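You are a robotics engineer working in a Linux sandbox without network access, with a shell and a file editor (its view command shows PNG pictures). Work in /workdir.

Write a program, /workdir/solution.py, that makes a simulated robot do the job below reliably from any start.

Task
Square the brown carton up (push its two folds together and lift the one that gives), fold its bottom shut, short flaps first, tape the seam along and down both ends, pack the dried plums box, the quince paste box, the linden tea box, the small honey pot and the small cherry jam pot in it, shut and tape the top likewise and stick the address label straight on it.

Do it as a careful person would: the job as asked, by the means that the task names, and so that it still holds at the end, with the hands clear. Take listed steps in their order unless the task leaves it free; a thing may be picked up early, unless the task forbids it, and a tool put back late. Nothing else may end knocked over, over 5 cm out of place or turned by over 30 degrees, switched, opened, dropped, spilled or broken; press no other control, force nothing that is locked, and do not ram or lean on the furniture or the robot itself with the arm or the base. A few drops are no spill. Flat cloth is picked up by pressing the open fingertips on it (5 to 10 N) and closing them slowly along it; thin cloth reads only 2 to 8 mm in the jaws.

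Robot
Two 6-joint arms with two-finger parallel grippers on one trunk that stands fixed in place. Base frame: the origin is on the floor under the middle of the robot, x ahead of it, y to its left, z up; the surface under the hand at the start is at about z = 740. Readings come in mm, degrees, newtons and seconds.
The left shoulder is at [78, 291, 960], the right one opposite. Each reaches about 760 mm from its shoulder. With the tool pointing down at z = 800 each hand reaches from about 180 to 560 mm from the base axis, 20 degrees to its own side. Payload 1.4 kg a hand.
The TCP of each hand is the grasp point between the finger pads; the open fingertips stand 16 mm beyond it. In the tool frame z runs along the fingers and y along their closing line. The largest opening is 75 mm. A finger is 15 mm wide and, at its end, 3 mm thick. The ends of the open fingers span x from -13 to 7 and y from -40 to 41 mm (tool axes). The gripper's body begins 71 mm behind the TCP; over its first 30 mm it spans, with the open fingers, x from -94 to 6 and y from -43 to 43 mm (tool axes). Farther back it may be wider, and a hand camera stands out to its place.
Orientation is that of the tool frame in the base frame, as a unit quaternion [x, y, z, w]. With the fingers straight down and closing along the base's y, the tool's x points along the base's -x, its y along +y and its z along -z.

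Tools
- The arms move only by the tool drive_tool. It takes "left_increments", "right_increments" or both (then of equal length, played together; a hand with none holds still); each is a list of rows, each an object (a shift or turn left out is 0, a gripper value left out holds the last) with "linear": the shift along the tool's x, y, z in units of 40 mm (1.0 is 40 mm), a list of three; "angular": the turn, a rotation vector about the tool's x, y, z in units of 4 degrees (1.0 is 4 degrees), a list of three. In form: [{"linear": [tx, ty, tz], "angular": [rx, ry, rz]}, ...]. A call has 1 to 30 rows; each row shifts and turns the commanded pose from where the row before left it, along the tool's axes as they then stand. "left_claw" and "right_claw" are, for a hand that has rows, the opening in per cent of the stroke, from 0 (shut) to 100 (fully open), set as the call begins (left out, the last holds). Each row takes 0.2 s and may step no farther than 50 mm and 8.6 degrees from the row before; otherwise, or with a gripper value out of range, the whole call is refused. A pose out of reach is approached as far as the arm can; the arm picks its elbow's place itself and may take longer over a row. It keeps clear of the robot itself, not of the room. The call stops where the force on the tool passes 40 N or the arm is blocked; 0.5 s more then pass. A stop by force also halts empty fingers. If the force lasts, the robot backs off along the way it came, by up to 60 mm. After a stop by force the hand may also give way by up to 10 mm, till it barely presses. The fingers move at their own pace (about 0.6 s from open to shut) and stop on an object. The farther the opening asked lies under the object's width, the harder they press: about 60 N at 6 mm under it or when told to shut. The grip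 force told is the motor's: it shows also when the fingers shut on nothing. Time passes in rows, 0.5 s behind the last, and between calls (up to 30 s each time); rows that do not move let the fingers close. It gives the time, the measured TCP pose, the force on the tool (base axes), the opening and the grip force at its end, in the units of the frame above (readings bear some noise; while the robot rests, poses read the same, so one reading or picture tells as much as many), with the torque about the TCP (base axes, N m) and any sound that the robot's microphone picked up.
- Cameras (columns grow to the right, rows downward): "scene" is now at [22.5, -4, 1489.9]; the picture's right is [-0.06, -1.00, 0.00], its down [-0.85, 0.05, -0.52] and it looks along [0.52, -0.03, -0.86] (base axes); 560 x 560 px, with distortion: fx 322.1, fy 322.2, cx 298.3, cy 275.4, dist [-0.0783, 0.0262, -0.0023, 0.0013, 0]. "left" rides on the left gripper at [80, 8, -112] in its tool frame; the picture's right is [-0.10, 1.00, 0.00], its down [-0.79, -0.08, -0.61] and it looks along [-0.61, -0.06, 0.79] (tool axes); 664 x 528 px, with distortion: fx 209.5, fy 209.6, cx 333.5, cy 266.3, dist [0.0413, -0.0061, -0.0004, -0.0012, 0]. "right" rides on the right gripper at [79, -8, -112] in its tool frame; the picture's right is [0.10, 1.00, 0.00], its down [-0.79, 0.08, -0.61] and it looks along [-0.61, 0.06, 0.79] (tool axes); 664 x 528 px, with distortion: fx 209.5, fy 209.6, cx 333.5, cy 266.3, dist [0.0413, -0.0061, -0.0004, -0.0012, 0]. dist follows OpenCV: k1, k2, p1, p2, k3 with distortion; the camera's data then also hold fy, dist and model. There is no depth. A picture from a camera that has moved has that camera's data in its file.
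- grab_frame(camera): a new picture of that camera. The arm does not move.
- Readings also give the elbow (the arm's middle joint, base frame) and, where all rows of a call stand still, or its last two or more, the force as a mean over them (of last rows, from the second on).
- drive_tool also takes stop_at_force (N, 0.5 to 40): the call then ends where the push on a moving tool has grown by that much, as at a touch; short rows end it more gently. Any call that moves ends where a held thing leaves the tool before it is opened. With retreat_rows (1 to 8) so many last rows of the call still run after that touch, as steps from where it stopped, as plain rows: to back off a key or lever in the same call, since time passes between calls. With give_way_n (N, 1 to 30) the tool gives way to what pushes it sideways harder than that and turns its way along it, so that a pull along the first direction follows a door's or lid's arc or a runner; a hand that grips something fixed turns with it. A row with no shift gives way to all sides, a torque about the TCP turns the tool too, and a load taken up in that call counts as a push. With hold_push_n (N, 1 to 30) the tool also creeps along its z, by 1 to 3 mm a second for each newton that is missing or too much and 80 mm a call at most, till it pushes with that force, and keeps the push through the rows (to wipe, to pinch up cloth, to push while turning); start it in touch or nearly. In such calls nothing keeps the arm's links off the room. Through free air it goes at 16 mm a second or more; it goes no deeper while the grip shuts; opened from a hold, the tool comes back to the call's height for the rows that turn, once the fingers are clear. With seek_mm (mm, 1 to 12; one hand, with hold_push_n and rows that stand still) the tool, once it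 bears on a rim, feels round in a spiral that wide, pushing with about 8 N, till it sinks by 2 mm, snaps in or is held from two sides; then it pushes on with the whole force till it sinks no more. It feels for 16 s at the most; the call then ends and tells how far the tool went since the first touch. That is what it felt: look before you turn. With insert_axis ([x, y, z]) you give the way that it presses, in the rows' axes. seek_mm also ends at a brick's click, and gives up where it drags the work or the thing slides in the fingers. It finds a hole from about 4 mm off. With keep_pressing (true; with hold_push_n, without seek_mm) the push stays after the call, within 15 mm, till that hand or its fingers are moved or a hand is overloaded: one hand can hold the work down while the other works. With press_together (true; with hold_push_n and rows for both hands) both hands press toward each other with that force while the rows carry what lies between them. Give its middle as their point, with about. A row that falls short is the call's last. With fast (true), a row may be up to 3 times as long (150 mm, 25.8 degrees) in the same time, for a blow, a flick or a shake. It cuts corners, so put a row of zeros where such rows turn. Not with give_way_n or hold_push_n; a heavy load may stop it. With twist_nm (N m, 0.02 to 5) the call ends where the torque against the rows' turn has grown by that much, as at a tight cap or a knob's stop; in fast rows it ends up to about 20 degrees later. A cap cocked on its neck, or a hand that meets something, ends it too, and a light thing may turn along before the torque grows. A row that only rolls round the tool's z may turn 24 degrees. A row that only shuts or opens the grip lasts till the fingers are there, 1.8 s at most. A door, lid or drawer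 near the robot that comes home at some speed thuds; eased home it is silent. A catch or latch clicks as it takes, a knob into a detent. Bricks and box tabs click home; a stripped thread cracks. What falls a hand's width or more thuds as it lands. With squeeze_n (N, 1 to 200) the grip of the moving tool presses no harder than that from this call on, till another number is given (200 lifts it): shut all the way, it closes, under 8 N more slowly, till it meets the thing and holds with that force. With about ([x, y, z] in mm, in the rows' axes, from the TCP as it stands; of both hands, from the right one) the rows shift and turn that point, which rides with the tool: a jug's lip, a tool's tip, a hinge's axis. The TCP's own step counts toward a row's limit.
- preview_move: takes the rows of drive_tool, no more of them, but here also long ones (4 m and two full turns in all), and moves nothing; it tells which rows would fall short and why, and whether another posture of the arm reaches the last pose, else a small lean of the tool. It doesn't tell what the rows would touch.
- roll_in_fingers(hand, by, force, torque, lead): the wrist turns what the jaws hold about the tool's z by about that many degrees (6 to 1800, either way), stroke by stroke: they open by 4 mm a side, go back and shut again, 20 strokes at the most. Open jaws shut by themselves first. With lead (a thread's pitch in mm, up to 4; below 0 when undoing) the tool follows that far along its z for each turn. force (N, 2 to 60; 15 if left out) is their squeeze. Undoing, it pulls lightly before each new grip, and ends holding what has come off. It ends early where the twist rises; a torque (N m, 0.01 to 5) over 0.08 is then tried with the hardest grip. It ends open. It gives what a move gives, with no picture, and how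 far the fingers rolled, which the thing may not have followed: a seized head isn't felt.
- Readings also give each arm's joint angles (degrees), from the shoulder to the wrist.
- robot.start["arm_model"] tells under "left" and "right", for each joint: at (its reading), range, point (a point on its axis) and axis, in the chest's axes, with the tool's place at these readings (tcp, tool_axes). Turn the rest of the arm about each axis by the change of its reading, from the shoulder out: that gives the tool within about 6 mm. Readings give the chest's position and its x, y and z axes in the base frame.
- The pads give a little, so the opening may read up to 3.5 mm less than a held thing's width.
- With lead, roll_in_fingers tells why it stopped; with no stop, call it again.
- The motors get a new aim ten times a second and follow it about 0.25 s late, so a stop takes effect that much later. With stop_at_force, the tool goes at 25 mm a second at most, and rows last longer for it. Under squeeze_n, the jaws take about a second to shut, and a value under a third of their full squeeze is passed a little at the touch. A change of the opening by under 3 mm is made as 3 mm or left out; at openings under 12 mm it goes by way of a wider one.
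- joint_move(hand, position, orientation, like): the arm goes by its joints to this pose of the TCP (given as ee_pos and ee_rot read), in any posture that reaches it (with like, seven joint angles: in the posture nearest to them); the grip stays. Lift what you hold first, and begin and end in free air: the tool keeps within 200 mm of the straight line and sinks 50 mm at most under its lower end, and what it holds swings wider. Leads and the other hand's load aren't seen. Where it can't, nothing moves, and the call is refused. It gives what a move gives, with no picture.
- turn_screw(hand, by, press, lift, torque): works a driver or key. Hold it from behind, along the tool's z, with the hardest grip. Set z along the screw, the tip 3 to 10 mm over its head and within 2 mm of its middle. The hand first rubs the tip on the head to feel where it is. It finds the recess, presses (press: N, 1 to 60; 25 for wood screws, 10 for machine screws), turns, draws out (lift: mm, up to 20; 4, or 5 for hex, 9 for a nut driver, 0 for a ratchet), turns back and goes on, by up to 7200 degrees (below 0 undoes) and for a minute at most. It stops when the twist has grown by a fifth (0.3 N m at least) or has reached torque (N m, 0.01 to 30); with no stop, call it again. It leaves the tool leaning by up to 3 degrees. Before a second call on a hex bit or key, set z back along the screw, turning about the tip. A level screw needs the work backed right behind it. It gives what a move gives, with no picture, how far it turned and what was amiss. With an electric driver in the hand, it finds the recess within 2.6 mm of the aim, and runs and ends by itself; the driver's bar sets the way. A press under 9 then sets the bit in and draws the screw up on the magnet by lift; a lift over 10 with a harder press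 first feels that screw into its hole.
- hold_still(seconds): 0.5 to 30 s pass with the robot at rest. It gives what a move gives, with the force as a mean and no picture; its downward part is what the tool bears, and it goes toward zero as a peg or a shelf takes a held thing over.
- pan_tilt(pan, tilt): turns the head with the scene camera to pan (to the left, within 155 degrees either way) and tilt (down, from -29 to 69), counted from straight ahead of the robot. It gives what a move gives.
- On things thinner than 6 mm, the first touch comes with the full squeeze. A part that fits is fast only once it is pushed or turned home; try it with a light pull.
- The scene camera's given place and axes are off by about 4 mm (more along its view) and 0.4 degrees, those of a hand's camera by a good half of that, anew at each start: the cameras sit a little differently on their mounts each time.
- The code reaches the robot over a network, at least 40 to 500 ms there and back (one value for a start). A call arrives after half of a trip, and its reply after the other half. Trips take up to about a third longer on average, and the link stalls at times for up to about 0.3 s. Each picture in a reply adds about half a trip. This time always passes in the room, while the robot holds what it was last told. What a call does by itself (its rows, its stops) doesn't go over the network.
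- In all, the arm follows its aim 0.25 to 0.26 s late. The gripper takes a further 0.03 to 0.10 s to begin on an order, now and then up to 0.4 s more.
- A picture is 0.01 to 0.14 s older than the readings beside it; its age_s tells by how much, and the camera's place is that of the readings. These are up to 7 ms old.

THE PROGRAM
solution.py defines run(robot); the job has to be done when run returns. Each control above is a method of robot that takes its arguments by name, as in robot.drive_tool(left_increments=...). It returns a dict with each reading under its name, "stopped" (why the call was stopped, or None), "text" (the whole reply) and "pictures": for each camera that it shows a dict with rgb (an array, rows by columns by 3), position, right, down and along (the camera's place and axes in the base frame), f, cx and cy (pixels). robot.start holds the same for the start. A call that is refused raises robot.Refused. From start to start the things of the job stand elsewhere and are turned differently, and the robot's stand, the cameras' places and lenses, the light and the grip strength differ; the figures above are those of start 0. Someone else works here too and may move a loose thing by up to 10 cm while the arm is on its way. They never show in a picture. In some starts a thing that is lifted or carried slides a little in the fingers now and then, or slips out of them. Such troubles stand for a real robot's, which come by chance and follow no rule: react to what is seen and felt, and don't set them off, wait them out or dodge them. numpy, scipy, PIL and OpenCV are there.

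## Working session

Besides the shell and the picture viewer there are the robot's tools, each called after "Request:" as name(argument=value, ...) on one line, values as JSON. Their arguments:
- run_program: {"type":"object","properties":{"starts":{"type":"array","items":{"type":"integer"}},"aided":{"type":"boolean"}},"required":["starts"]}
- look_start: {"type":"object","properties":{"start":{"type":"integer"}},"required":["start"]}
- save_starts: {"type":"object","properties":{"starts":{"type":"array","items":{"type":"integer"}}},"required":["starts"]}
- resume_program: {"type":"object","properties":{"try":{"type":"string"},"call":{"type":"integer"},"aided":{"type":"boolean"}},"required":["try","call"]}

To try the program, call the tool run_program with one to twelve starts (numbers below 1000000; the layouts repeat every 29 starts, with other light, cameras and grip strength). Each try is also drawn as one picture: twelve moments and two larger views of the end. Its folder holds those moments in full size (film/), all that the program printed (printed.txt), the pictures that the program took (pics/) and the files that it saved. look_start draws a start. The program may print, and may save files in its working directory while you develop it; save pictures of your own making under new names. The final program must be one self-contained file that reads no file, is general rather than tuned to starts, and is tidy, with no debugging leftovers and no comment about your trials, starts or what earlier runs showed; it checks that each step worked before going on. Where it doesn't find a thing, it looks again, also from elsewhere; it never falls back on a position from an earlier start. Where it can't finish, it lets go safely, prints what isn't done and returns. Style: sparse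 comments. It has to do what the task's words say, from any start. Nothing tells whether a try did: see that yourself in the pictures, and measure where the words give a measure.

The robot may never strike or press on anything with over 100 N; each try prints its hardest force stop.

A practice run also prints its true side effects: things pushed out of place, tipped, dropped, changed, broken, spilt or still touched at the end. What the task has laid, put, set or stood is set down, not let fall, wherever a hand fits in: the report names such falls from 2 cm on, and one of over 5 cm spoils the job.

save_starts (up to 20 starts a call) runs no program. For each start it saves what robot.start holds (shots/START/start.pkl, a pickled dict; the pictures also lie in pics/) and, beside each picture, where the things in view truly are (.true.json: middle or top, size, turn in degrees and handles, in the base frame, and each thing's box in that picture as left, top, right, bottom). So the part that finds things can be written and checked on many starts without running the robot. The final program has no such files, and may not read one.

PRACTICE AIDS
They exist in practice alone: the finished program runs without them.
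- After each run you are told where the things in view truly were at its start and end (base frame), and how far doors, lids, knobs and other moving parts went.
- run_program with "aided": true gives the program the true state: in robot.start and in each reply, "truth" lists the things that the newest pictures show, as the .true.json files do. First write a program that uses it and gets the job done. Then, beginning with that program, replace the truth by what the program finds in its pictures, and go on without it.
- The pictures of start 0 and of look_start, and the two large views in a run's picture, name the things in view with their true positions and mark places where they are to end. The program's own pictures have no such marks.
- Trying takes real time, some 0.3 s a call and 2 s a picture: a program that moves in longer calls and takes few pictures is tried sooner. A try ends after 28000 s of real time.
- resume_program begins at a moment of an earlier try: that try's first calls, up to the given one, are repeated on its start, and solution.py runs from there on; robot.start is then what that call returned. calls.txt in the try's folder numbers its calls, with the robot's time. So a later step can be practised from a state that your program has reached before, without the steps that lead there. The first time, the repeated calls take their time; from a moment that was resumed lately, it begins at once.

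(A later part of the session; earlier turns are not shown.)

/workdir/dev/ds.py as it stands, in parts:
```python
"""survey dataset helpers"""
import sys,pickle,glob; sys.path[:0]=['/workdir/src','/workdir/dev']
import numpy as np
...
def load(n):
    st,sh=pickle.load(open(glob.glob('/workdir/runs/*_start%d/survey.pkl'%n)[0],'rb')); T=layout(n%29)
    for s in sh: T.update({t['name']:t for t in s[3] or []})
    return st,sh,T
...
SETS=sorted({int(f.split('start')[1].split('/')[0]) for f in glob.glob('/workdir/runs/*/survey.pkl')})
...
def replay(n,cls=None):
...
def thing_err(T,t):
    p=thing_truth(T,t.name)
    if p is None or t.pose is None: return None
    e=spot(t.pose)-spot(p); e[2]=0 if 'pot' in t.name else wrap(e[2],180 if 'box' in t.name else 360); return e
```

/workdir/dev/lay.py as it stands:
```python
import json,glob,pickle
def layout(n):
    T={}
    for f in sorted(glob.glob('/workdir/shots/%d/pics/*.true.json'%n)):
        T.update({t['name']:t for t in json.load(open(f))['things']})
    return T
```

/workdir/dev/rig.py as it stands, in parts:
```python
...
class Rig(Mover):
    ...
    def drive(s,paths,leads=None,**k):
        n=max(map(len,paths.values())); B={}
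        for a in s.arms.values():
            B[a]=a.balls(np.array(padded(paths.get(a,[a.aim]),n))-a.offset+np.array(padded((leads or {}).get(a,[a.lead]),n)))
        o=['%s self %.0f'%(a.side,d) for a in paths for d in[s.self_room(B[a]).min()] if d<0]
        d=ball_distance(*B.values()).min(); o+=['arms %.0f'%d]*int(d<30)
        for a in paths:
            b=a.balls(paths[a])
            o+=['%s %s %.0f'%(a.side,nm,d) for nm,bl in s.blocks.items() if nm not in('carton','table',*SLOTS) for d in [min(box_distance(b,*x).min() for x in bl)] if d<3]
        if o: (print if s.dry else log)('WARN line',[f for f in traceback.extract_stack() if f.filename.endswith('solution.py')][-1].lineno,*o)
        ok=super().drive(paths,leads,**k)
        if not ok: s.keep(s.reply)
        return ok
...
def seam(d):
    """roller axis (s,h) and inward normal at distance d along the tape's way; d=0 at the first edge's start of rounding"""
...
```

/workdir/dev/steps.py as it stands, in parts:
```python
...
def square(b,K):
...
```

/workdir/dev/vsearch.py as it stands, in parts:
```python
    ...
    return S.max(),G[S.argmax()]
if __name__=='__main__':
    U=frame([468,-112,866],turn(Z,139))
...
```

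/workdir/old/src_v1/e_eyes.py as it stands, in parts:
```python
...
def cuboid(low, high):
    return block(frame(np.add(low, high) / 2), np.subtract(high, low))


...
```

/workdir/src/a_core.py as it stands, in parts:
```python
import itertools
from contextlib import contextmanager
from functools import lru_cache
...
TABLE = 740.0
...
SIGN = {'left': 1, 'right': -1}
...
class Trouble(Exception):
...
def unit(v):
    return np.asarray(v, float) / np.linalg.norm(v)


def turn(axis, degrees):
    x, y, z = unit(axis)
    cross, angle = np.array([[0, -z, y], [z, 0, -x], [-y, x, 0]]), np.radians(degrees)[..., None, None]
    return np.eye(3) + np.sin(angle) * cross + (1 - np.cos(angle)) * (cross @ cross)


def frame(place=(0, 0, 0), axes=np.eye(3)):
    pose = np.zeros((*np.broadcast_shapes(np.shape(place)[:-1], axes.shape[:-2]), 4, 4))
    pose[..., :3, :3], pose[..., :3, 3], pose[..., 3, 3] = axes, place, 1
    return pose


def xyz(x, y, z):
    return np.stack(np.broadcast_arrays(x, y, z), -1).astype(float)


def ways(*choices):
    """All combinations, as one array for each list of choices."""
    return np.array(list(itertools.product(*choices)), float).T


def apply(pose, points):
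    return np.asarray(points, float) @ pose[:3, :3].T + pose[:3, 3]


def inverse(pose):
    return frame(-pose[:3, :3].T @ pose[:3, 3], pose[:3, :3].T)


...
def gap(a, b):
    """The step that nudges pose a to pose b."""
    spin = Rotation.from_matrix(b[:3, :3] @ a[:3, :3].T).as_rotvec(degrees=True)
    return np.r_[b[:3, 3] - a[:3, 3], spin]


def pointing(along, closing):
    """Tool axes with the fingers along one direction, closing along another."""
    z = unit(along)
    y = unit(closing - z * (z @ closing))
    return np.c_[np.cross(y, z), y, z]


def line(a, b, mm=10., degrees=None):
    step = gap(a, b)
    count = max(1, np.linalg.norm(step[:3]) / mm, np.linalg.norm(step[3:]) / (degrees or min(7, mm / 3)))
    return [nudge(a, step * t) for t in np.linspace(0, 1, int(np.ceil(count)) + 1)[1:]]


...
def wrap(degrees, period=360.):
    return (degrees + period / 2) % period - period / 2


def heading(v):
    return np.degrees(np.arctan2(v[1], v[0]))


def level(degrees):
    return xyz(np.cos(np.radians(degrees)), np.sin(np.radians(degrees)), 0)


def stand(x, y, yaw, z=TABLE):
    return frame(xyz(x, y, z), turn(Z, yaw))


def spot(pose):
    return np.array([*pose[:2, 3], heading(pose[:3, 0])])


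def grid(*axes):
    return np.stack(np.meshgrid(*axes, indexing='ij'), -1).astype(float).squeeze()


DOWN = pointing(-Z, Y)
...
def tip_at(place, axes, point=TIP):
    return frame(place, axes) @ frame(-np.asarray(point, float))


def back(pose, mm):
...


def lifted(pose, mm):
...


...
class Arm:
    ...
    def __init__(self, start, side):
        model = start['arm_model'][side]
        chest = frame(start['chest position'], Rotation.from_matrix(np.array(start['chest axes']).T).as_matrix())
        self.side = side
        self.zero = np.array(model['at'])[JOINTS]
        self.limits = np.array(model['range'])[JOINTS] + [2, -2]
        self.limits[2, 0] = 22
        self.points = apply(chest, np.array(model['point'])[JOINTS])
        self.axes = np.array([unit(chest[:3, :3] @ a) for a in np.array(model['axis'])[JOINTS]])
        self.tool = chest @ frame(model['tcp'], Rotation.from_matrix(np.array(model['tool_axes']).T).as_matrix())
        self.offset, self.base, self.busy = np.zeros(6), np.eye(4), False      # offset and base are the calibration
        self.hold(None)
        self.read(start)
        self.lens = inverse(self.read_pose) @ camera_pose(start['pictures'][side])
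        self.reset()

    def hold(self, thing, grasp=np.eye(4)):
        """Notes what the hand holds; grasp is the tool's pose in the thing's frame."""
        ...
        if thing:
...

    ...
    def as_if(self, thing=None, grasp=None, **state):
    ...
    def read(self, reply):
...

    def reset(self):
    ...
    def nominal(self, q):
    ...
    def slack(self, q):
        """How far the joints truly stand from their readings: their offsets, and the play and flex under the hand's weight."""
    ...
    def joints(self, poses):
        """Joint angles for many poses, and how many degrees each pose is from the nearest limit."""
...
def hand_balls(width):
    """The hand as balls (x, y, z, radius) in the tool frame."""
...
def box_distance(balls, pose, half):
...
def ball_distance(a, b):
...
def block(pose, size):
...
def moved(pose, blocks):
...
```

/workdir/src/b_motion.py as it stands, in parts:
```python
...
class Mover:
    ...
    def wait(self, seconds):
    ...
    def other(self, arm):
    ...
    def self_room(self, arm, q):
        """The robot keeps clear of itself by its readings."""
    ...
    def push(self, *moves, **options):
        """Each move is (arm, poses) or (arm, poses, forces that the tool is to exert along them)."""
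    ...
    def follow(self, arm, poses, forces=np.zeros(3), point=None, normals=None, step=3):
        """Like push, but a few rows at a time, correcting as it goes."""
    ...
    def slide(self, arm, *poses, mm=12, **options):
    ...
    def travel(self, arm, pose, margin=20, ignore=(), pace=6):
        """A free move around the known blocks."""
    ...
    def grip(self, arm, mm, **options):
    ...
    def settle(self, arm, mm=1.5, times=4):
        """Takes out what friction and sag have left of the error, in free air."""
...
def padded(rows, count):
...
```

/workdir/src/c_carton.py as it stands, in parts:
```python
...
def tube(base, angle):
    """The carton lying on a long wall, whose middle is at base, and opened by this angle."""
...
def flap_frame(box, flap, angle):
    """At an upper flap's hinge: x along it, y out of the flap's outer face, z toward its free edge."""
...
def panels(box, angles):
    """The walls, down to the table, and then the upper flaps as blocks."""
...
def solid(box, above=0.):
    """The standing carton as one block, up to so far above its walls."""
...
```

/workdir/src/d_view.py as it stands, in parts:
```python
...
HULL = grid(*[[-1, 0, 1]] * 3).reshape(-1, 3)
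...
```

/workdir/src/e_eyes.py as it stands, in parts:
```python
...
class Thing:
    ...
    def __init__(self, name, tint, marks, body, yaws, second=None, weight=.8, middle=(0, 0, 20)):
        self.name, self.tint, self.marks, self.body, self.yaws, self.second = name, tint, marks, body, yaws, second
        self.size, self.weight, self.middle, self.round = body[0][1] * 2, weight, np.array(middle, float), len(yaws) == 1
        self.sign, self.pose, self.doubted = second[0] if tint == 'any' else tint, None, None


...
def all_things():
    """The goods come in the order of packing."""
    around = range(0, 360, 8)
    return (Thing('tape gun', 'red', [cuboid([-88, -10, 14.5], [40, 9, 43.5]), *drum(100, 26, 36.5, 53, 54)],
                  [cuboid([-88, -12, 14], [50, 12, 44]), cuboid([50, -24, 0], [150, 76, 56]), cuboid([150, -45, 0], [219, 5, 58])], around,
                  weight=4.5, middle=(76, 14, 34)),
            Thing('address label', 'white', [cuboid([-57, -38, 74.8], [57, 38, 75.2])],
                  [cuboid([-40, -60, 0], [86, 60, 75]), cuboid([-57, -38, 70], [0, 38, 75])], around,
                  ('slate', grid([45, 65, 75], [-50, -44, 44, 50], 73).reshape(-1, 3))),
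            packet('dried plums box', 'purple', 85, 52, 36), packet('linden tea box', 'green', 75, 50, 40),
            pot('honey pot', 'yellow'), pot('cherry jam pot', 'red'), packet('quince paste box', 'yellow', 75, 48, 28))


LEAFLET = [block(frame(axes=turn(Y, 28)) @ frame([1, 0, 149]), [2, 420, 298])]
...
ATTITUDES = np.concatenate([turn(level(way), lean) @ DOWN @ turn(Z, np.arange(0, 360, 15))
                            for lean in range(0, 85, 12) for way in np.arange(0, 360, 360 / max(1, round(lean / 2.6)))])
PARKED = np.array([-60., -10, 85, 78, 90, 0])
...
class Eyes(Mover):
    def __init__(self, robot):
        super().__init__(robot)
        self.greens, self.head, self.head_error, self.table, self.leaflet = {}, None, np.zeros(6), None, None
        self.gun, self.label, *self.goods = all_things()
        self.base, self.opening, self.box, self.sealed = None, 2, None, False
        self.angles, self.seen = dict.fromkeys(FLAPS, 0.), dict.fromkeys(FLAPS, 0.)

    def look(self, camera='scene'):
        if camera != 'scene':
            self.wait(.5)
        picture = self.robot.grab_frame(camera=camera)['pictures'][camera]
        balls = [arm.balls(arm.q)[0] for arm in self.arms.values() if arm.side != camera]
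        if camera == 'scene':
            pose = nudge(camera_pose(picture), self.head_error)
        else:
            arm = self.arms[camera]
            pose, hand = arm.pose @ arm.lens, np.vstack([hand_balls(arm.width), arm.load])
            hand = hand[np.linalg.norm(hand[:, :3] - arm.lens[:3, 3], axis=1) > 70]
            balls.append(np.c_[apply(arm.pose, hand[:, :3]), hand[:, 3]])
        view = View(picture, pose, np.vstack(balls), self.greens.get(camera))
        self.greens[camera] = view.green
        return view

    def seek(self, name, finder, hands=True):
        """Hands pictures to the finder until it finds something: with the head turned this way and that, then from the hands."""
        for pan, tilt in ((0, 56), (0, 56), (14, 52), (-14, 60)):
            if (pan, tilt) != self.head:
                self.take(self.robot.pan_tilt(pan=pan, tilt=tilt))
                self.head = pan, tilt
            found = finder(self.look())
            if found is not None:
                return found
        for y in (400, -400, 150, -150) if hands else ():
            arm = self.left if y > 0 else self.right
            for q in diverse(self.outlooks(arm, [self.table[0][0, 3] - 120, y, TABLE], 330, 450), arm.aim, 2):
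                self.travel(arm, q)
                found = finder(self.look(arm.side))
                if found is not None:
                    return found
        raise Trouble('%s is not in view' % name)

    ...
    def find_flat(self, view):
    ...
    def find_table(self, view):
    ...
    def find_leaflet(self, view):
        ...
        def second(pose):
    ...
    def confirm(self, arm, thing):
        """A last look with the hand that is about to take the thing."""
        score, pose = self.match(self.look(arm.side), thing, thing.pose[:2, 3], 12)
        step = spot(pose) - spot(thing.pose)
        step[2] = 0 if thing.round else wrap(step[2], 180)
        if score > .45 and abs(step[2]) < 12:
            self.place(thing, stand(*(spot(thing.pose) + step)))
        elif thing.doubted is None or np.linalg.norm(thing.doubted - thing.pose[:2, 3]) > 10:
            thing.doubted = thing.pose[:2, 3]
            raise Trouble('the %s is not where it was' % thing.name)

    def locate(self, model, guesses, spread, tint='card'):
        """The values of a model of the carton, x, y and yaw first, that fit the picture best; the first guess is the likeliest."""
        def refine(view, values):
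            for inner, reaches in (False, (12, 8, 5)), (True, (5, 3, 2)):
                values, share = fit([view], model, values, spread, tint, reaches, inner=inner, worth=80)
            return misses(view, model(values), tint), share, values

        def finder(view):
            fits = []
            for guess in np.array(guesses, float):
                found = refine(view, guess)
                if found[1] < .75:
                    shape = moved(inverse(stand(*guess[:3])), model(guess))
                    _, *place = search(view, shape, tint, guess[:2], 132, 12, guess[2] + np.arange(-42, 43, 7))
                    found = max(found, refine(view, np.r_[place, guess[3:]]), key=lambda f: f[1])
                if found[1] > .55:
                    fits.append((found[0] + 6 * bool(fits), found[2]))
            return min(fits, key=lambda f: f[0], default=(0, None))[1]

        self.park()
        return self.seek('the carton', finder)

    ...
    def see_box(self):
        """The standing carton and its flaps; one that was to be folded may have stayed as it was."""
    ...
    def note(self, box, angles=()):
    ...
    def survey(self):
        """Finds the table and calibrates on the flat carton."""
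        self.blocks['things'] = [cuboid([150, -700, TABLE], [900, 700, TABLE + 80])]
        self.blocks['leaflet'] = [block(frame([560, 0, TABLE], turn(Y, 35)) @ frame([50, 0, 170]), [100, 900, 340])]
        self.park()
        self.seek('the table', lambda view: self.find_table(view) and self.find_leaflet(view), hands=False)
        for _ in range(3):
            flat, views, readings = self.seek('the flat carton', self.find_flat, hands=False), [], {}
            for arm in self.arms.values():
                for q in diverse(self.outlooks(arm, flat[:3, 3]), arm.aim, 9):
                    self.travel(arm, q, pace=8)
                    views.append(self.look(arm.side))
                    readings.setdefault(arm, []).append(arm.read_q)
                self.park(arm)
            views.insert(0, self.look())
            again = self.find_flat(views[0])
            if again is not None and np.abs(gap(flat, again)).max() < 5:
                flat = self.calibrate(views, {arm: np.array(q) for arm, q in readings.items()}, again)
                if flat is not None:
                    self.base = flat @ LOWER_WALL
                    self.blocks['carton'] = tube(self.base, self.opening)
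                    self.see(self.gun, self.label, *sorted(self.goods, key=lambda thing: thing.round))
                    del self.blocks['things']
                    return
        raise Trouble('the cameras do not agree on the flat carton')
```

```bash
cd /workdir/src && cat > f_plan.py <<'E'
from e_eyes import *


# ---------------------------------------------------------------- planning

ROOMY, GOOD = 22, 11      # room, roughly in mm to spare
EASY, UNEASE = np.array([0, 30, 90, 20, 90, 0]), np.array([0, .005, .005, .01, .015, .005])
CELL, ORIGIN = 4, np.array([0, -900])
CHART = grid(np.arange(0, 1100, CELL), np.arange(-900, 900, CELL), TABLE, 0)


def around(wish, reach=(150, 180, 30)):
    """Places (x, y, yaw) about a wished one, and their costs."""
    offsets = ways(*[np.arange(-r, r + 1, step) for r, step in zip(reach, (15, 15, 6))]).T
    return wish + offsets, np.linalg.norm(offsets * [1, 1, 2.5], axis=1)


def screen(point, normal, thick=16):
    """An upright partition that keeps two hands apart."""
    return block(frame(point + Z * 200, turn(Z, heading(normal))), [thick, 420, 600])


def blend(axes, marks, values):
    return Slerp(marks, Rotation.from_matrix(axes))(np.clip(values, marks[0], marks[-1])).as_matrix()


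class Planner(Eyes):
    def clearance(self, arm, q, near, ignore, excuse):
        """The hand works close to the near blocks, and may touch them with what lies within excuse of its tip. Near balls are the other arm."""
        balls = arm.balls(q)
        away = np.linalg.norm((hand_balls(arm.width)[:, :3] - TIP)[:, ::2], axis=1)
        spare = np.r_[np.full(LINK_BALLS, 4), np.interp(away, [0, 80], [16, 6]), np.full(len(arm.load), 24)]
        excused = spare + np.pad(99 * (away < excuse), (LINK_BALLS, len(arm.load)))
        room = [self.room(arm, q, 10, (*ignore, 'table'), alone=not self.other(arm).busy) + 10, (box_distance(balls, *self.blocks['table'][0]) + spare).min(-1)]
        room += [(box_distance(balls, *b) + excused).min(-1) if isinstance(b, tuple) else ball_distance(balls, b) - 22 for b in near]
        return np.min(room, 0)

    def pick(self, arm, stages, cost=0., ignore=('carton',), excuse=10, **state):
        """The room of the best way through some stages, and its index. A stage is (a tool pose for each way, what is near)."""
        q, reach = arm.joints(np.reshape(np.broadcast_arrays(*[poses for poses, _ in stages]), (len(stages), -1, 4, 4)))
        room = np.minimum(reach.min(0) * 1.5, ROOMY) - 99 * (np.abs(np.diff(q, axis=0)).max((0, 2), initial=0) > 100)
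        cost = cost + np.abs(q - EASY).mean(0) @ UNEASE

        def loss(ways):
            return (ROOMY - room[ways]) ** 2 / 20 + cost[ways]

        order = np.argsort(loss(slice(None)))
        best, least = order[0], np.inf
        with arm.as_if(**state):
            for some in np.split(order[room[order] > -2][:700], range(8, 700, 50)):
                for row, (_, near) in zip(q, stages):
                    some = some[loss(some) < least]
                    if len(some):
                        room[some] = np.minimum(room[some], self.clearance(arm, row[some], near, ignore, excuse))
                if len(some) and loss(some).min() < least:
                    best, least = some[loss(some).argmin()], loss(some).min()
        return room[best], best

    def stroke(self, arm, keys):
        """Room and tool axes for the closed tip at each key (a place, what is near), turning as little as it can."""
        layers, total = [], 0
        for place, near in keys:
            q, reach = arm.joints(tip_at(place, ATTITUDES))
            some = np.flatnonzero((reach > 1) & (ATTITUDES[:, 2, 2] < -.45))
            if not len(some):
                return -99, None
            with arm.as_if(width=0):
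                room = np.minimum(np.minimum(reach[some] * 1.5, ROOMY), self.clearance(arm, q[some], near, ('carton',), 10))
            kept = np.argsort(2 * np.abs(q[some] - EASY) @ UNEASE - room)[:400]
            some, room, before = some[kept], room[kept], None
            if layers:
                change = np.linalg.norm((q[some, None] - layers[-1][1]) * [1, 1, 1, 1, 1, .6], axis=-1)
                steps = total + (change / 15) ** 2
                before, total = steps.argmin(1), steps.min(1)
            total = total + (ROOMY - room) ** 2 / 10
            layers.append((some, q[some], before, room))
        index, axes, least = total.argmin(), [], ROOMY
        for some, _, before, room in layers[::-1]:
            axes.insert(0, ATTITUDES[some[index]])
            least, index = min(least, room[index]), None if before is None else before[index]
        return least, np.array(axes)

    def balls_at(self, arm, poses, **state):
        with arm.as_if(**state):
            return arm.balls(arm.joints(poses)[0])

    def gauge(self, body, ignore, overhang, reserved=()):
        """A function that tells how far a body, stood at places (x, y, yaw), keeps from other things and from the table's edge."""
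        blocks = [b for name, blocks in self.blocks.items() if name not in (*ignore, 'table') for b in blocks] + list(reserved)
        pose, half = self.table
        chart = overhang - box_distance(CHART, pose, half + Z * 999)
        for pose, half in blocks:
            chart = np.minimum(chart, box_distance(CHART + [0, 0, max(0, pose[2, 3] - half[2] - TABLE), 0], pose, half))
        points = np.vstack([apply(pose, ways(*[np.linspace(-h, h, int(h / 14) + 2) for h in half[:2]], [0]).T) for pose, half in body])

        def leeway(places):
            x, y, yaw = np.reshape(places, (-1, 3)).T
            spots = np.c_[x, y][:, None] + points[:, :2] @ turn(Z, -yaw)[:, :2, :2]
            cells = np.clip(np.rint((spots - ORIGIN) / CELL).astype(int), 0, np.array(chart.shape) - 1)
            return chart[cells[..., 0], cells[..., 1]].min(1)

        return leeway

    def site(self, leeway, places, cost, judge, tries=50):
        """The cheapest free place where the judge finds good room, or else the roomiest: its room and its pose."""
        free = leeway(places)
        places = places[free > 4][np.argsort((cost + 3 * np.clip(30 - free, 0, None))[free > 4])]
        best = (-99, None)
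        for count in range(tries):
            if not len(places) or best[0] >= GOOD - count * 4 / tries:
                break
            room = judge(stand(*places[0]))
            best = max(best, (room, stand(*places[0])), key=lambda b: b[0])
            places = places[np.linalg.norm((places - places[0]) * [1, 1, 2.5], axis=1) > np.clip((GOOD - room) * 2.5, 20, 60)]
        return best

    def way(self, leeway, start, end):
        """Places along a free way from one pose to another, in short steps."""
        start, end = spot(start), spot(end)
        end[2] = start[2] + wrap(end[2] - start[2])
        vias = start + (end - start) * self.dice.uniform(size=(600, 3)) + self.dice.normal(size=(600, 3)) * [50, 50, 8]
        vias[0] = (start + end) / 2
        lengths = np.linalg.norm(np.array([vias - start, vias - end]) * [1, 1, 2.5], axis=-1)
        least, best = np.minimum(leeway([start, end]) - 1, 10), (-np.inf, None)
        for i in np.argsort(lengths.sum(0)):
            steps = (lengths[:, i] // 7 + 2).astype(int)
            places = np.vstack([np.linspace(start, vias[i], steps[0]), np.linspace(vias[i], end, steps[1])[1:]])
            spare = (leeway(places) - np.minimum(10, np.minimum(least[0] + np.arange(len(places)), least[1] + np.arange(len(places))[::-1]))).min()
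            best = max(best, (spare, places), key=lambda b: b[0])
            if spare >= 0:
                break
        if best[0] < -14:
            raise Trouble('no free way for the carton')
        return best[1]
E
cat > g_hands.py <<'E'
from f_plan import *


# ---------------------------------------------------------------- taking, putting and sliding things

STAND_OFF, PINCH_WIDTH = 55, 30
LANE = {'left': 310, 'right': 370}      # goods keep so far from the middle, out of the carton's way
TAPING_GRASP = frame([25, 0, 27], turn(Y, -27) @ DOWN @ turn(Z, 180))


def grasps(thing):
    """Tool poses in the thing's frame as the fingers arrive and once they have turned it square, and their costs."""
    if thing.weight > 2:
        along, lean = ways((12, 0, -12), (35, 28, 42, 20))
        poses = frame(xyz(along, 0, 26), turn(Y, -lean) @ DOWN)
        return poses, poses, np.abs(along - 12) * .3 + np.abs(lean - 35) * .1
    yaw, lean, sway, twist = ways(range(0, 360, 15 if thing.round else 180), range(0, 51, 10), (0, -8, 8, -16, 16), [0] if thing.round else (0, -12, 12, -24, 24))
    place, pad = Z * (thing.size[2] - 9), [-3, 0, 3]
    arriving = tip_at(place, turn(Z, yaw + twist) @ turn(Y, -lean) @ turn(X, sway) @ DOWN, pad)
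    return arriving, tip_at(place, turn(Z, yaw) @ turn(Y, -lean) @ DOWN, pad), np.abs(lean - 10) * .08 + np.abs(sway) * .3 + np.abs(twist) * .25


def pinches(ends_only=False):
    """Pinches of a long flap, in its frame: at its ends, and from above."""
    end, slant, flip, radius = ways((-1, 1), range(40, 111, 10), (0, 180), (58, 46))
    ends = frame(xyz(97 * end, 0, radius), turn(Y, slant * end) @ DOWN @ turn(Z, flip))
    along, slant, flip = ways((0, -45, 45), range(-45, 46, 15), (0, 180))
    return ends if ends_only else np.concatenate([frame(xyz(along, 0, 50), turn(Y, slant) @ DOWN @ turn(Z, flip)), ends])


def pressing(leans):
    """Tool axes that set the end of the fingers, which grips, on a level face."""
    yaw, lean, sway = ways(range(0, 360, 15), leans, (0, -12, 12))
    return turn(Z, yaw) @ turn(Y, -lean) @ turn(X, sway) @ DOWN, np.abs(lean) * .05 + np.abs(sway) * .15


def enough(room, what):
    if room < 0:
        raise Trouble('there is no room to ' + what)


class Hands(Planner):
    def __init__(self, robot):
        super().__init__(robot)
        self.gun_home, self.gun_park, self.reserved = None, None, []

    def arm_for(self, thing):
        return self.right if thing.round or thing is self.gun else self.left

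    def reach(self, arm, pose, opening, mm=STAND_OFF, thing=None):
        """To a pose along the fingers; where it is a thing's, after a last look at that."""
        self.grip(arm, opening, squeeze_n=200)
        self.travel(arm, back(pose, mm), margin=8)
        self.settle(arm)
        if thing:
            grasp = inverse(thing.pose) @ pose
            self.confirm(arm, thing)
            pose = thing.pose @ grasp
            self.slide(arm, back(pose, mm * .6))
        self.slide(arm, pose, mm=8)
        self.settle(arm)
        return pose

    def release(self, arm, opening, mm=STAND_OFF):
        self.grip(arm, opening, squeeze_n=200)
        arm.hold(None)
        self.slide(arm, back(arm.goal, mm))

    def lean_on(self, arm, first, last):
        """Changes the force with which the hand presses down, where it is."""
        self.push((arm, [arm.goal] * 4, np.outer(np.linspace(first, last, 5)[1:], -Z)))

    def opening(self, thing):
        return 56 if thing is self.gun else 75

    def plan_taking(self, thing, pose, tools, cost=0., ignore=()):
        stages = [(back(pose @ tools, mm), moved(pose, thing.body)) for mm in (STAND_OFF, 0)] + [(lifted(pose @ tools, 45), [])]
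        return self.pick(self.arm_for(thing), stages, cost, (thing.name, *ignore), excuse=35, width=75 - 19 * (thing is self.gun))

    def take_up(self, thing, tool, grasp):
        arm, gun = self.arm_for(thing), thing is self.gun
        pose = self.reach(arm, thing.pose @ tool, 56 if gun else 75, thing=thing)
        self.grip(arm, 0, squeeze_n=200 if gun else 15)
        self.wait(.5)
        arm.hold(thing, grasp)
        self.place(thing, None)
        self.check_held(arm, pose @ inverse(grasp))
        self.slide(arm, lifted(pose, 15), mm=4)
        self.slide(arm, lifted(pose, 45))
        self.check_held(arm, pose @ inverse(grasp))

    def check_held(self, arm, last=None):
        thing = arm.thing
        if not -7 < arm.width - thing.size[1] < 5:
            self.place(thing, stand(*spot(arm.pose @ inverse(arm.grasp) if last is None else last)))
            arm.hold(None)
            raise Trouble('the %s is not in the hand' % thing.name)

    def put_down(self, arm, pose):
        thing, tool = arm.thing, pose @ arm.grasp
        self.travel(arm, lifted(tool, 40), margin=10)
        self.check_held(arm)
        self.settle(arm)
        self.slide(arm, lifted(tool, 8), lifted(tool, -2), mm=5)
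        arm.weight = 0
        self.push((arm, [tool] * 3))
        self.place(thing, pose)
        self.release(arm, min(75, arm.width + 24))

    def shift_thing(self, thing, choose):
        """Moves a thing to the pose that choose gives for the grasp."""
        tools, squared, cost = grasps(thing)
        room, way = self.plan_taking(thing, thing.pose, tools, cost)
        enough(room, 'take the ' + thing.name)
        goal = choose(squared[way])
        self.take_up(thing, tools[way], squared[way])
        self.put_down(self.arm_for(thing), goal)

    def free_site(self, thing, places, cost, needs, ignore=()):
        """A place where the thing can be set down and taken with each of some sets of grasps."""
        def judge(pose):
            return min(self.plan_taking(thing, pose, tools, ignore=ignore)[0] for tools in needs)

        arm = self.arm_for(thing)
        for tools in needs:
            if tools.ndim == 2:
                fits = np.minimum(*[arm.joints(lifted(stand(*places.T) @ tools, mm))[1] for mm in (0, 45)]) > 7
                places, cost = places[fits], cost[fits]
        leeway = self.gauge(thing.body, (thing.name, *ignore), 25 if thing is self.gun else -10, self.reserved)
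        room, pose = self.site(leeway, places, cost, judge, 100)
        enough(room, 'set the %s down' % thing.name)
        return pose

    def drag(self, places, height, pairs, near):
        """Slides something along places, or as far as the hands can, with both tips pressing on it at one of the pairs of points."""
        axes, cost = pressing((-12, 0, 12, 24, 32))
        best = (-99,)
        for share, pair in itertools.product((1, .6, .35), pairs):
            poses = stand(*places[:max(2, int(len(places) * share))].T, height)
            points = (poses[:, :3, :3] @ np.transpose(pair)).transpose(2, 0, 1) + poses[:, :3, 3]
            points = points[np.argsort(-points[..., 1].mean(1))]
            keys = np.linspace(0, len(poses) - 1, 4).astype(int)
            picks = [self.pick(arm, [(tip_at(own[k] + Z * up, axes), [screen(points[:, k].mean(0), points[0, k] - points[1, k]), *moved(poses[k], near)])
                                     for k, up in [(0, 30), *zip(keys, [0] * 4)]], cost, width=0) for arm, own in zip(self.arms.values(), points)]
            best = max(best, (min(picks)[0] + share * 4, points, [axes[way] for _, way in picks]), key=lambda b: b[0])
            if min(picks)[0] >= GOOD - 2:
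                break
        enough(best[0] - 4, 'slide the carton')
        paths = [(arm, tip_at(own, way)) for arm, own, way in zip(self.arms.values(), *best[1:])]
        for arm, path in paths:
            self.grip(arm, 0)
            self.travel(arm, lifted(path[0], 30), margin=8)
            self.settle(arm)
        self.push(*[(arm, line(arm.goal, path[0], 6)) for arm, path in paths])
        self.push(*[(arm, [path[0]] * 3, np.outer([2, 5, 7], -Z)) for arm, path in paths])
        moves = []
        for arm, path in paths:
            ahead = np.gradient(path[:, :3, 3], axis=0)
            moves.append((arm, path, ahead / (np.linalg.norm(ahead, axis=1, keepdims=True) + .5) * 3 - Z * 7))
        self.push(*moves)
        self.push(*[(arm, [path[-1]] * 3, np.outer([5, 2, 0], -Z)) for arm, path in paths])
        self.push(*[(arm, line(path[-1], lifted(path[-1], 30))) for arm, path in paths])
        return stand(*places[len(paths[0][1]) - 1])

    def pinch(self, arm, pose, opening=PINCH_WIDTH, mm=45):
        self.reach(arm, pose, opening, mm)
        if not 1.2 < self.grip(arm, 0) < 7:
            raise Trouble('the fingers have missed the flap')

    def carry(self, places):
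        """Slides the open carton along places, or as far as a hand can, by one of its long flaps."""
        grips, best = pinches(), (-99,)
        for share, flap, arm in itertools.product((1, .6, .35), LONG_FLAPS[::-1], self.arms.values()):
            boxes = stand(*places[:max(2, int(len(places) * share))].T, self.box[2, 3])
            stages = [(back(flap_frame(boxes[k], flap, self.angles[flap]) @ grips, mm), panels(boxes[k], self.angles))
                      for k, mm in ((0, 45), (0, 0), (len(boxes) // 2, 0), (-1, 0), (-1, 45))]
            room, way = self.pick(arm, stages, np.abs(grips[:, 0, 3]) * .03, width=20)
            best = max(best, (room + share * 4, arm, flap_frame(boxes, flap, self.angles[flap]) @ grips[way], boxes[-1]), key=lambda b: b[0])
            if room >= GOOD - 2:
                break
        room, arm, path, box = best
        enough(room - 4, 'move the carton')
        self.pinch(arm, path[0])
        self.push((arm, [*lifted(path, 2), path[-1]]))
        self.note(box)
        self.settle(arm, times=2)
        self.release(arm, PINCH_WIDTH, 45)

    def ready(self, plan, wish, reach=(150, 180, 30)):
        """Moves the standing carton till the plan has room, and gives the plan's details."""
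        height, leeway = self.box[2, 3] - TABLE, self.gauge(FOOT, ['carton'], 15, self.reserved)
        for least in 9, 5, 3, 3, -99:
            room, *details = plan(self.box)
            fit = min(room, leeway(spot(self.box))[0] + 12)
            if fit >= least:
                break
            better, goal = self.site(leeway, *around(wish, reach), lambda pose: plan(lifted(pose, height))[0])
            if better < fit + 2:
                break
            places = self.way(self.gauge(FOOT, ['carton'], 30), self.box, goal)
            if self.sealed:
                pairs = [[(x, y, 0), (-x, -y, 0)] for x, y in ((90, 0), (85, 45), (85, -45))]
                self.note(lifted(self.drag(places, self.box[2, 3] + OUTSIDE[2], pairs, [cuboid(-OUTSIDE - Z * OUTSIDE, OUTSIDE * [1, 1, 0])]), height))
            else:
                self.carry(places)
            self.see_box()
        enough(room, 'work on the carton')
        return details
E
sed -i '/    def opening(self, thing):/,+2d' g_hands.py
```

```text
(no output)
```

```bash
cd /workdir/src && python3 - <<'E'
p='g_hands.py'; s=open(p).read()
a=s.index('    def shift_thing('); b=s.index('    def free_site(')
s=s[:a]+s[b:]
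s=s.replace('''    def take_up(self''','''    def choose_grasp(self, thing, tools, squared, cost=0.):
        room, way = self.plan_taking(thing, thing.pose, tools, cost)
        enough(room, 'take the ' + thing.name)
        return tools[way], squared[way]

    def take_up(self''')
s=s.replace("self.gun_home, self.gun_park, self.reserved = None, None, []","self.reserved = []")
s=s.replace('''LANE = {'left': 310, 'right': 370}      # goods keep so far from the middle, out of the carton's way
TAPING_GRASP = frame([25, 0, 27], turn(Y, -27) @ DOWN @ turn(Z, 180))
''','')
open(p,'w').write(s)
p='e_eyes.py'; s=open(p).read()
s=s.replace('''    def look(self, camera='scene'):
        if camera != 'scene':
            self.wait(.5)
''','''    def look(self, camera='scene'):
        if camera != 'scene':
            self.wait(.5)
        elif self.scene[0] is self.reply:
            return self.scene[1]
''')
s=s.replace('''        self.greens[camera] = view.green
''','''        self.greens[camera] = view.green
        if camera == 'scene':
            self.scene = self.reply, view
''')
s=s.replace("((0, 56), (0, 56), (14, 52), (-14, 60)):","(0, 56), (14, 52), (-14, 60):").replace("for pan, tilt in (0, 56)","for pan, tilt in (0, 56)")
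s=s.replace("        self.gun, self.label, *self.goods = all_things()\n","        self.scene = None, None\n        self.gun, self.label, *self.goods = all_things()\n")
s=s.replace("self.sign, self.pose, self.doubted = second[0] if tint == 'any' else tint, None, None","self.sign = second[0] if tint == 'any' else tint\n        self.pose = self.doubted = self.set_aside = None")
s=s.replace("return self.seek('the carton', finder)","return self.seek('the carton', finder, hands=False)")
open(p,'w').write(s)
E
cat > h_folding.py <<'E'
from g_hands import *


# ---------------------------------------------------------------- squaring, standing up and folding

HANGING = 68      # how steeply the carton hangs from a flap
STROKE = np.array([0, 30, 60, 90, 115, 135])
LONG_FOLD, LONG_REST = 76, 43


def stopping(base, angle, out=0., up=0.):
    """The left hand at the fold that stays on the table."""
    place = xyz(0, 113 + out, up + np.interp(angle, [60, 115], [-2, 0]))
    return base @ tip_at(place, turn(X, -np.interp(angle, [60, 120], [30, 58])) @ DOWN, Z * 15)


def lifting(base, angle, out=0., up=0.):
    """The right hand at the fold that gives."""
    axes = turn(X, np.interp(angle, [30, 90], [6, -18])) @ turn(Y, -np.interp(angle, [10, 70], [0, 20])) @ DOWN
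    place = xyz(0, -110 - out, 6 + up) + turn(X, -angle) @ -Y * 150
    return base @ tip_at(place, axes, xyz(0, 6, np.interp(angle, [2, 60], [3, 5])))


def overfolding(base, angle, out=0.):
    """The right hand on the short wall, pushing the carton past square so that it springs back to square."""
    place = np.array([0, -110, 2]) + turn(X, -angle) @ [0, -128, -2 - out]
    return base @ tip_at(place, turn(X, np.interp(angle, [90, 110, 150], [18, 35, 25])) @ turn(Y, -20) @ DOWN, Z * 15)


def squeezing(base, angle):
    """The right hand's force, along the diagonal so that the carton does not tip."""
    diagonal = 220 * Y - turn(X, -angle) @ -Y * 150
    size = np.interp(angle, [8, 17, 30, 45, 60, 90], [22, 15, 8.5, 5.5, 4.2, 3.2]) / np.linalg.norm(diagonal, axis=-1)
    return (diagonal * size[..., None] + xyz(0, 0, -np.interp(angle, [20, 60, 90], [0, 1.2, 6]))) @ base[:3, :3].T


def raising(base, goal, share):
    """The upper bottom flap's frame as the carton is swung up (share 0 to 1), set on an edge and tipped upright at goal (1 to 2)."""
    tilt, bend = np.interp(share, [0, 1, 2], [0, HANGING, 90]), np.interp(share, [0, .35, 1, 2], [22, 11, 9, -10])
    start, end = spot(base), spot(goal) - [0, 0, 90]
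    end[2] = start[2] + wrap(end[2] - start[2])
    edge = np.array([HALF[2] + FLAP, 0, -OUTSIDE[1]])
    end[:2] += level(end[2])[:2] * (-(turn(Y, HANGING) @ edge)[0] - OUTSIDE[1])
    x, y, yaw = np.moveaxis(start + np.multiply.outer(np.minimum(share, 1), end - start), -1, 0)
    tipping = (turn(Y, np.minimum(tilt, HANGING)) @ edge)[..., 0]
    lift = np.interp(share, [0, .3, .8, 1, 2], [0, 14, 14, -2, 0])
    return stand(x, y, yaw) @ frame(xyz(tipping, 0, lift), turn(Y, tilt)) @ frame([-HALF[2], 0, HALF[1]] - edge, turn(Y, bend))


def raising_pinches():
    along, slant, flip = ways((-20, 0, 20), range(-40, 41, 10), (0, 180))
    return frame(xyz(-26, along, 0), turn(Z, slant) @ pointing(X, -Z) @ turn(Z, flip)), np.abs(slant) * .08 + np.abs(along) * .03


def bars(flap):
    """The hand's slanted edge laid across both short flaps."""
    sway, yaw = ways(range(-40, 41, 5), (-10, 0, 10))
    return tip_at([62, -16 * flap[1], 47], turn(Z, yaw) @ turn(X, sway) @ turn(Y, -52.5) @ DOWN @ turn(Z, 180), [-8, 0, 14])


class Folder(Hands):
    def plan_squaring(self, base):
        angles = 2, 30, 60, 90
        left = [(stopping(base, 2, 6, 40), [])] + [(stopping(base, a), []) for a in (2, 128)]
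        right = [(lifting(base, 2, 12, 40), [])] + [(lifting(base, a), []) for a in angles] + [(overfolding(base, a), []) for a in (90, 128)]
        room = min(self.pick(arm, stages, width=0)[0] for arm, stages in ((self.left, left), (self.right, right)))
        return min(room, self.plan_raising(base, base @ stand(-20, 0, 90, 0), [0, .5])[0] + 2) if room > 0 else room

    def lay_out(self):
        """Slides the flat carton to where both hands can work on it; whether it was there."""
        flat, room = self.base @ inverse(LOWER_WALL), self.plan_squaring(self.base)
        leeway = self.gauge(FLAT_FOOT, ['carton'], 45)
        room = min(room, leeway(spot(flat))[0] + 20)
        if room >= 8 and abs(spot(flat)[2]) < 14:
            return True
        better, goal = self.site(leeway, *around([440, -50, 0], (150, 150, 12)), lambda pose: self.plan_squaring(pose @ LOWER_WALL))
        if better < room + 2 and abs(spot(flat)[2]) < 20:
            return True
        enough(better, 'square the carton up')
        pairs = [[(x, y, 0), (-x, -y, 0)] for x, y in ((0, 150), (85, 125), (-85, 125), (0, 110))]
        self.base = self.drag(self.way(self.gauge(FLAT_FOOT, ['carton'], 110), flat, goal), TABLE + 9, pairs, []) @ LOWER_WALL

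    def square_up(self):
        self.see_tube()
        if self.opening > 84:
            return True
        if self.opening < 8 and not self.lay_out():
            return False
        base, start, left, right, down = self.base, self.opening, self.left, self.right, -Z * 4

        def both(angles, poses, forces, share=1.):
            self.push((left, stopping(base, angles), down - forces * [share, share, 0]), (right, poses, forces))

        for arm, place, out in (left, stopping, 6), (right, lifting, 12):
            self.grip(arm, 0)
            self.travel(arm, place(base, start, out, 40), margin=8)
            self.settle(arm)
            self.slide(arm, place(base, start, out, 2), mm=8)
            self.settle(arm, times=2)
        self.push((left, [stopping(base, start, 6)] * 3, np.outer([.4, .7, 1], down)))
        closing = np.linspace(1, 0, 6)[1:]
        self.push((left, stopping(base, start, closing * 6), down), (right, lifting(base, start, closing * 12)))
        angles = np.full(10, start)
        both(angles, lifting(base, angles), np.outer(np.linspace(.1, 1, 10), squeezing(base, start)))
        angles = np.r_[3:11, 11:31:1.5, 32:91:2]
        angles = angles[angles >= start]
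        both(angles, lifting(base, angles), squeezing(base, angles))
        poses = line(right.goal, overfolding(base, 90), 5, 4)
        both(np.full(len(poses), 90), poses, np.tile(base[:3, 1] * 3.3, (len(poses), 1)))
        angles = np.arange(92, 129, 2)
        forces = (turn(X, -angles) @ xyz(0, np.interp(angles, [92, 128], [0, 2.5]), np.interp(angles, [90, 175], [3.3, 5.5]))[..., None])[..., 0]
        both(angles, overfolding(base, angles), forces @ base[:3, :3].T, .7)
        self.opening, angles = 92, np.arange(126, 79, -3)
        self.push((left, stopping(base, np.maximum(angles, 110), np.linspace(0, 12, len(angles)), 4)), (right, overfolding(base, angles, 3)))
        self.blocks['carton'] = tube(base, self.opening)
        self.push(*[(arm, line(arm.goal, frame(base[:3, 1] * 30 * SIGN[arm.side] + Z * 35) @ arm.goal)) for arm in (left, right)])

    def plan_raising(self, base, goal, shares=(0, .35, .7, 1, 2)):
        grips, cost = raising_pinches()
        stages = [(raising(base, goal, share) @ grips, []) for share in shares]
        stages = [(back(lifted(stages[0][0], -1), 75), []), *stages, (back(stages[-1][0], 60), [])]
        options = [(*self.pick(arm, stages, cost, width=70), arm) for arm in (self.right, self.left)]
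        room, way, arm = max(options, key=lambda option: option[0])
        return room, arm, grips[way]

    def stand_up(self):
        if self.box is not None:
            try:
                self.see_box()
                return True
            except Trouble:
                self.box = None
        self.see_tube()
        if self.opening < 78:
            return self.square_up() and False
        base = self.base @ frame(-Y * HALF[1] * 2 * np.cos(np.radians(self.opening)))
        room, goal = self.site(self.gauge(FOOT, ['carton'], 0), *around([400, -70, 98]), lambda pose: self.plan_raising(base, pose)[0])
        enough(room, 'stand the carton up')
        _, arm, grip = self.plan_raising(base, goal)
        first = raising(base, goal, 0) @ grip
        self.reach(arm, lifted(first, -1), 74, 75)
        self.push((arm, line(arm.goal, first, 1)[:3]), **{arm.side + '_claw': 0})
        if not 1.2 < self.grip(arm, 0) < 7:
            raise Trouble('the fingers have missed the flap')
        self.push((arm, raising(base, goal, np.r_[np.linspace(0, 1, 20)[1:], np.linspace(1, 2, 12)]) @ grip))
        self.note(lifted(goal, ON_FLAPS - TABLE))
        self.release(arm, 60, 60)

    def plan_short(self, box):
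        plans = []
        for arm, flap in zip(self.arms.values(), SHORT_FLAPS):
            keys = [(apply(flap_frame(box, flap, angle), [0, 4, 55] if angle else [0, 26, 70]),
                     [*panels(box, {**self.angles, **dict.fromkeys(SHORT_FLAPS, angle)}), screen(box[:3, 3], box[:3, 0])]) for angle in STROKE]
            plans.append(self.stroke(arm, keys))
            if plans[-1][0] < 0:
                break
        return min(room for room, _ in plans) + 3, [axes for _, axes in plans]

    def fold_short(self):
        """Both short flaps at once and well past flat, as they spring back."""
        self.see_box()
        if min(self.angles[flap] for flap in SHORT_FLAPS) > 55:
            return True
        axes, = self.ready(self.plan_short, [400, -50, 95])
        box, deepest = self.box, 135 if self.box[2, 3] == ON_FLAPS else 128

        def both(angles, out, force):
            for arm, flap, own in zip(self.arms.values(), SHORT_FLAPS, axes):
                faces = flap_frame(box, flap, np.array(angles, float))
                places = (faces @ frame(xyz(0, 4 + out, 55)))[..., :3, 3]
                yield arm, tip_at(places, blend(own, STROKE, angles)), -faces[:, :3, 1] * np.reshape(force, (-1, 1))

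        first = min(0, *self.angles.values())
        for arm, poses, _ in both([first], 30, 0):
            self.grip(arm, 0)
            self.travel(arm, poses[0], margin=10)
            self.settle(arm, times=2)
        self.push(*both([first] * 5, np.linspace(24, 0, 5), 0))
        angles = np.r_[first:deepest:3, [deepest] * 4]
        self.push(*both(angles, 0, np.interp(angles, [0, 45, deepest - 1, deepest], [.5, 2, 2, 5])))
        self.note(box, dict.fromkeys(SHORT_FLAPS, 78))
        self.push(*both(np.linspace(deepest, 50, 16), 5, 0))
        self.push(*[(arm, line(arm.goal, frame(Z * 50 + box[:3, 0] * SIGN[arm.side] * 30) @ arm.goal)) for arm in self.arms.values()])
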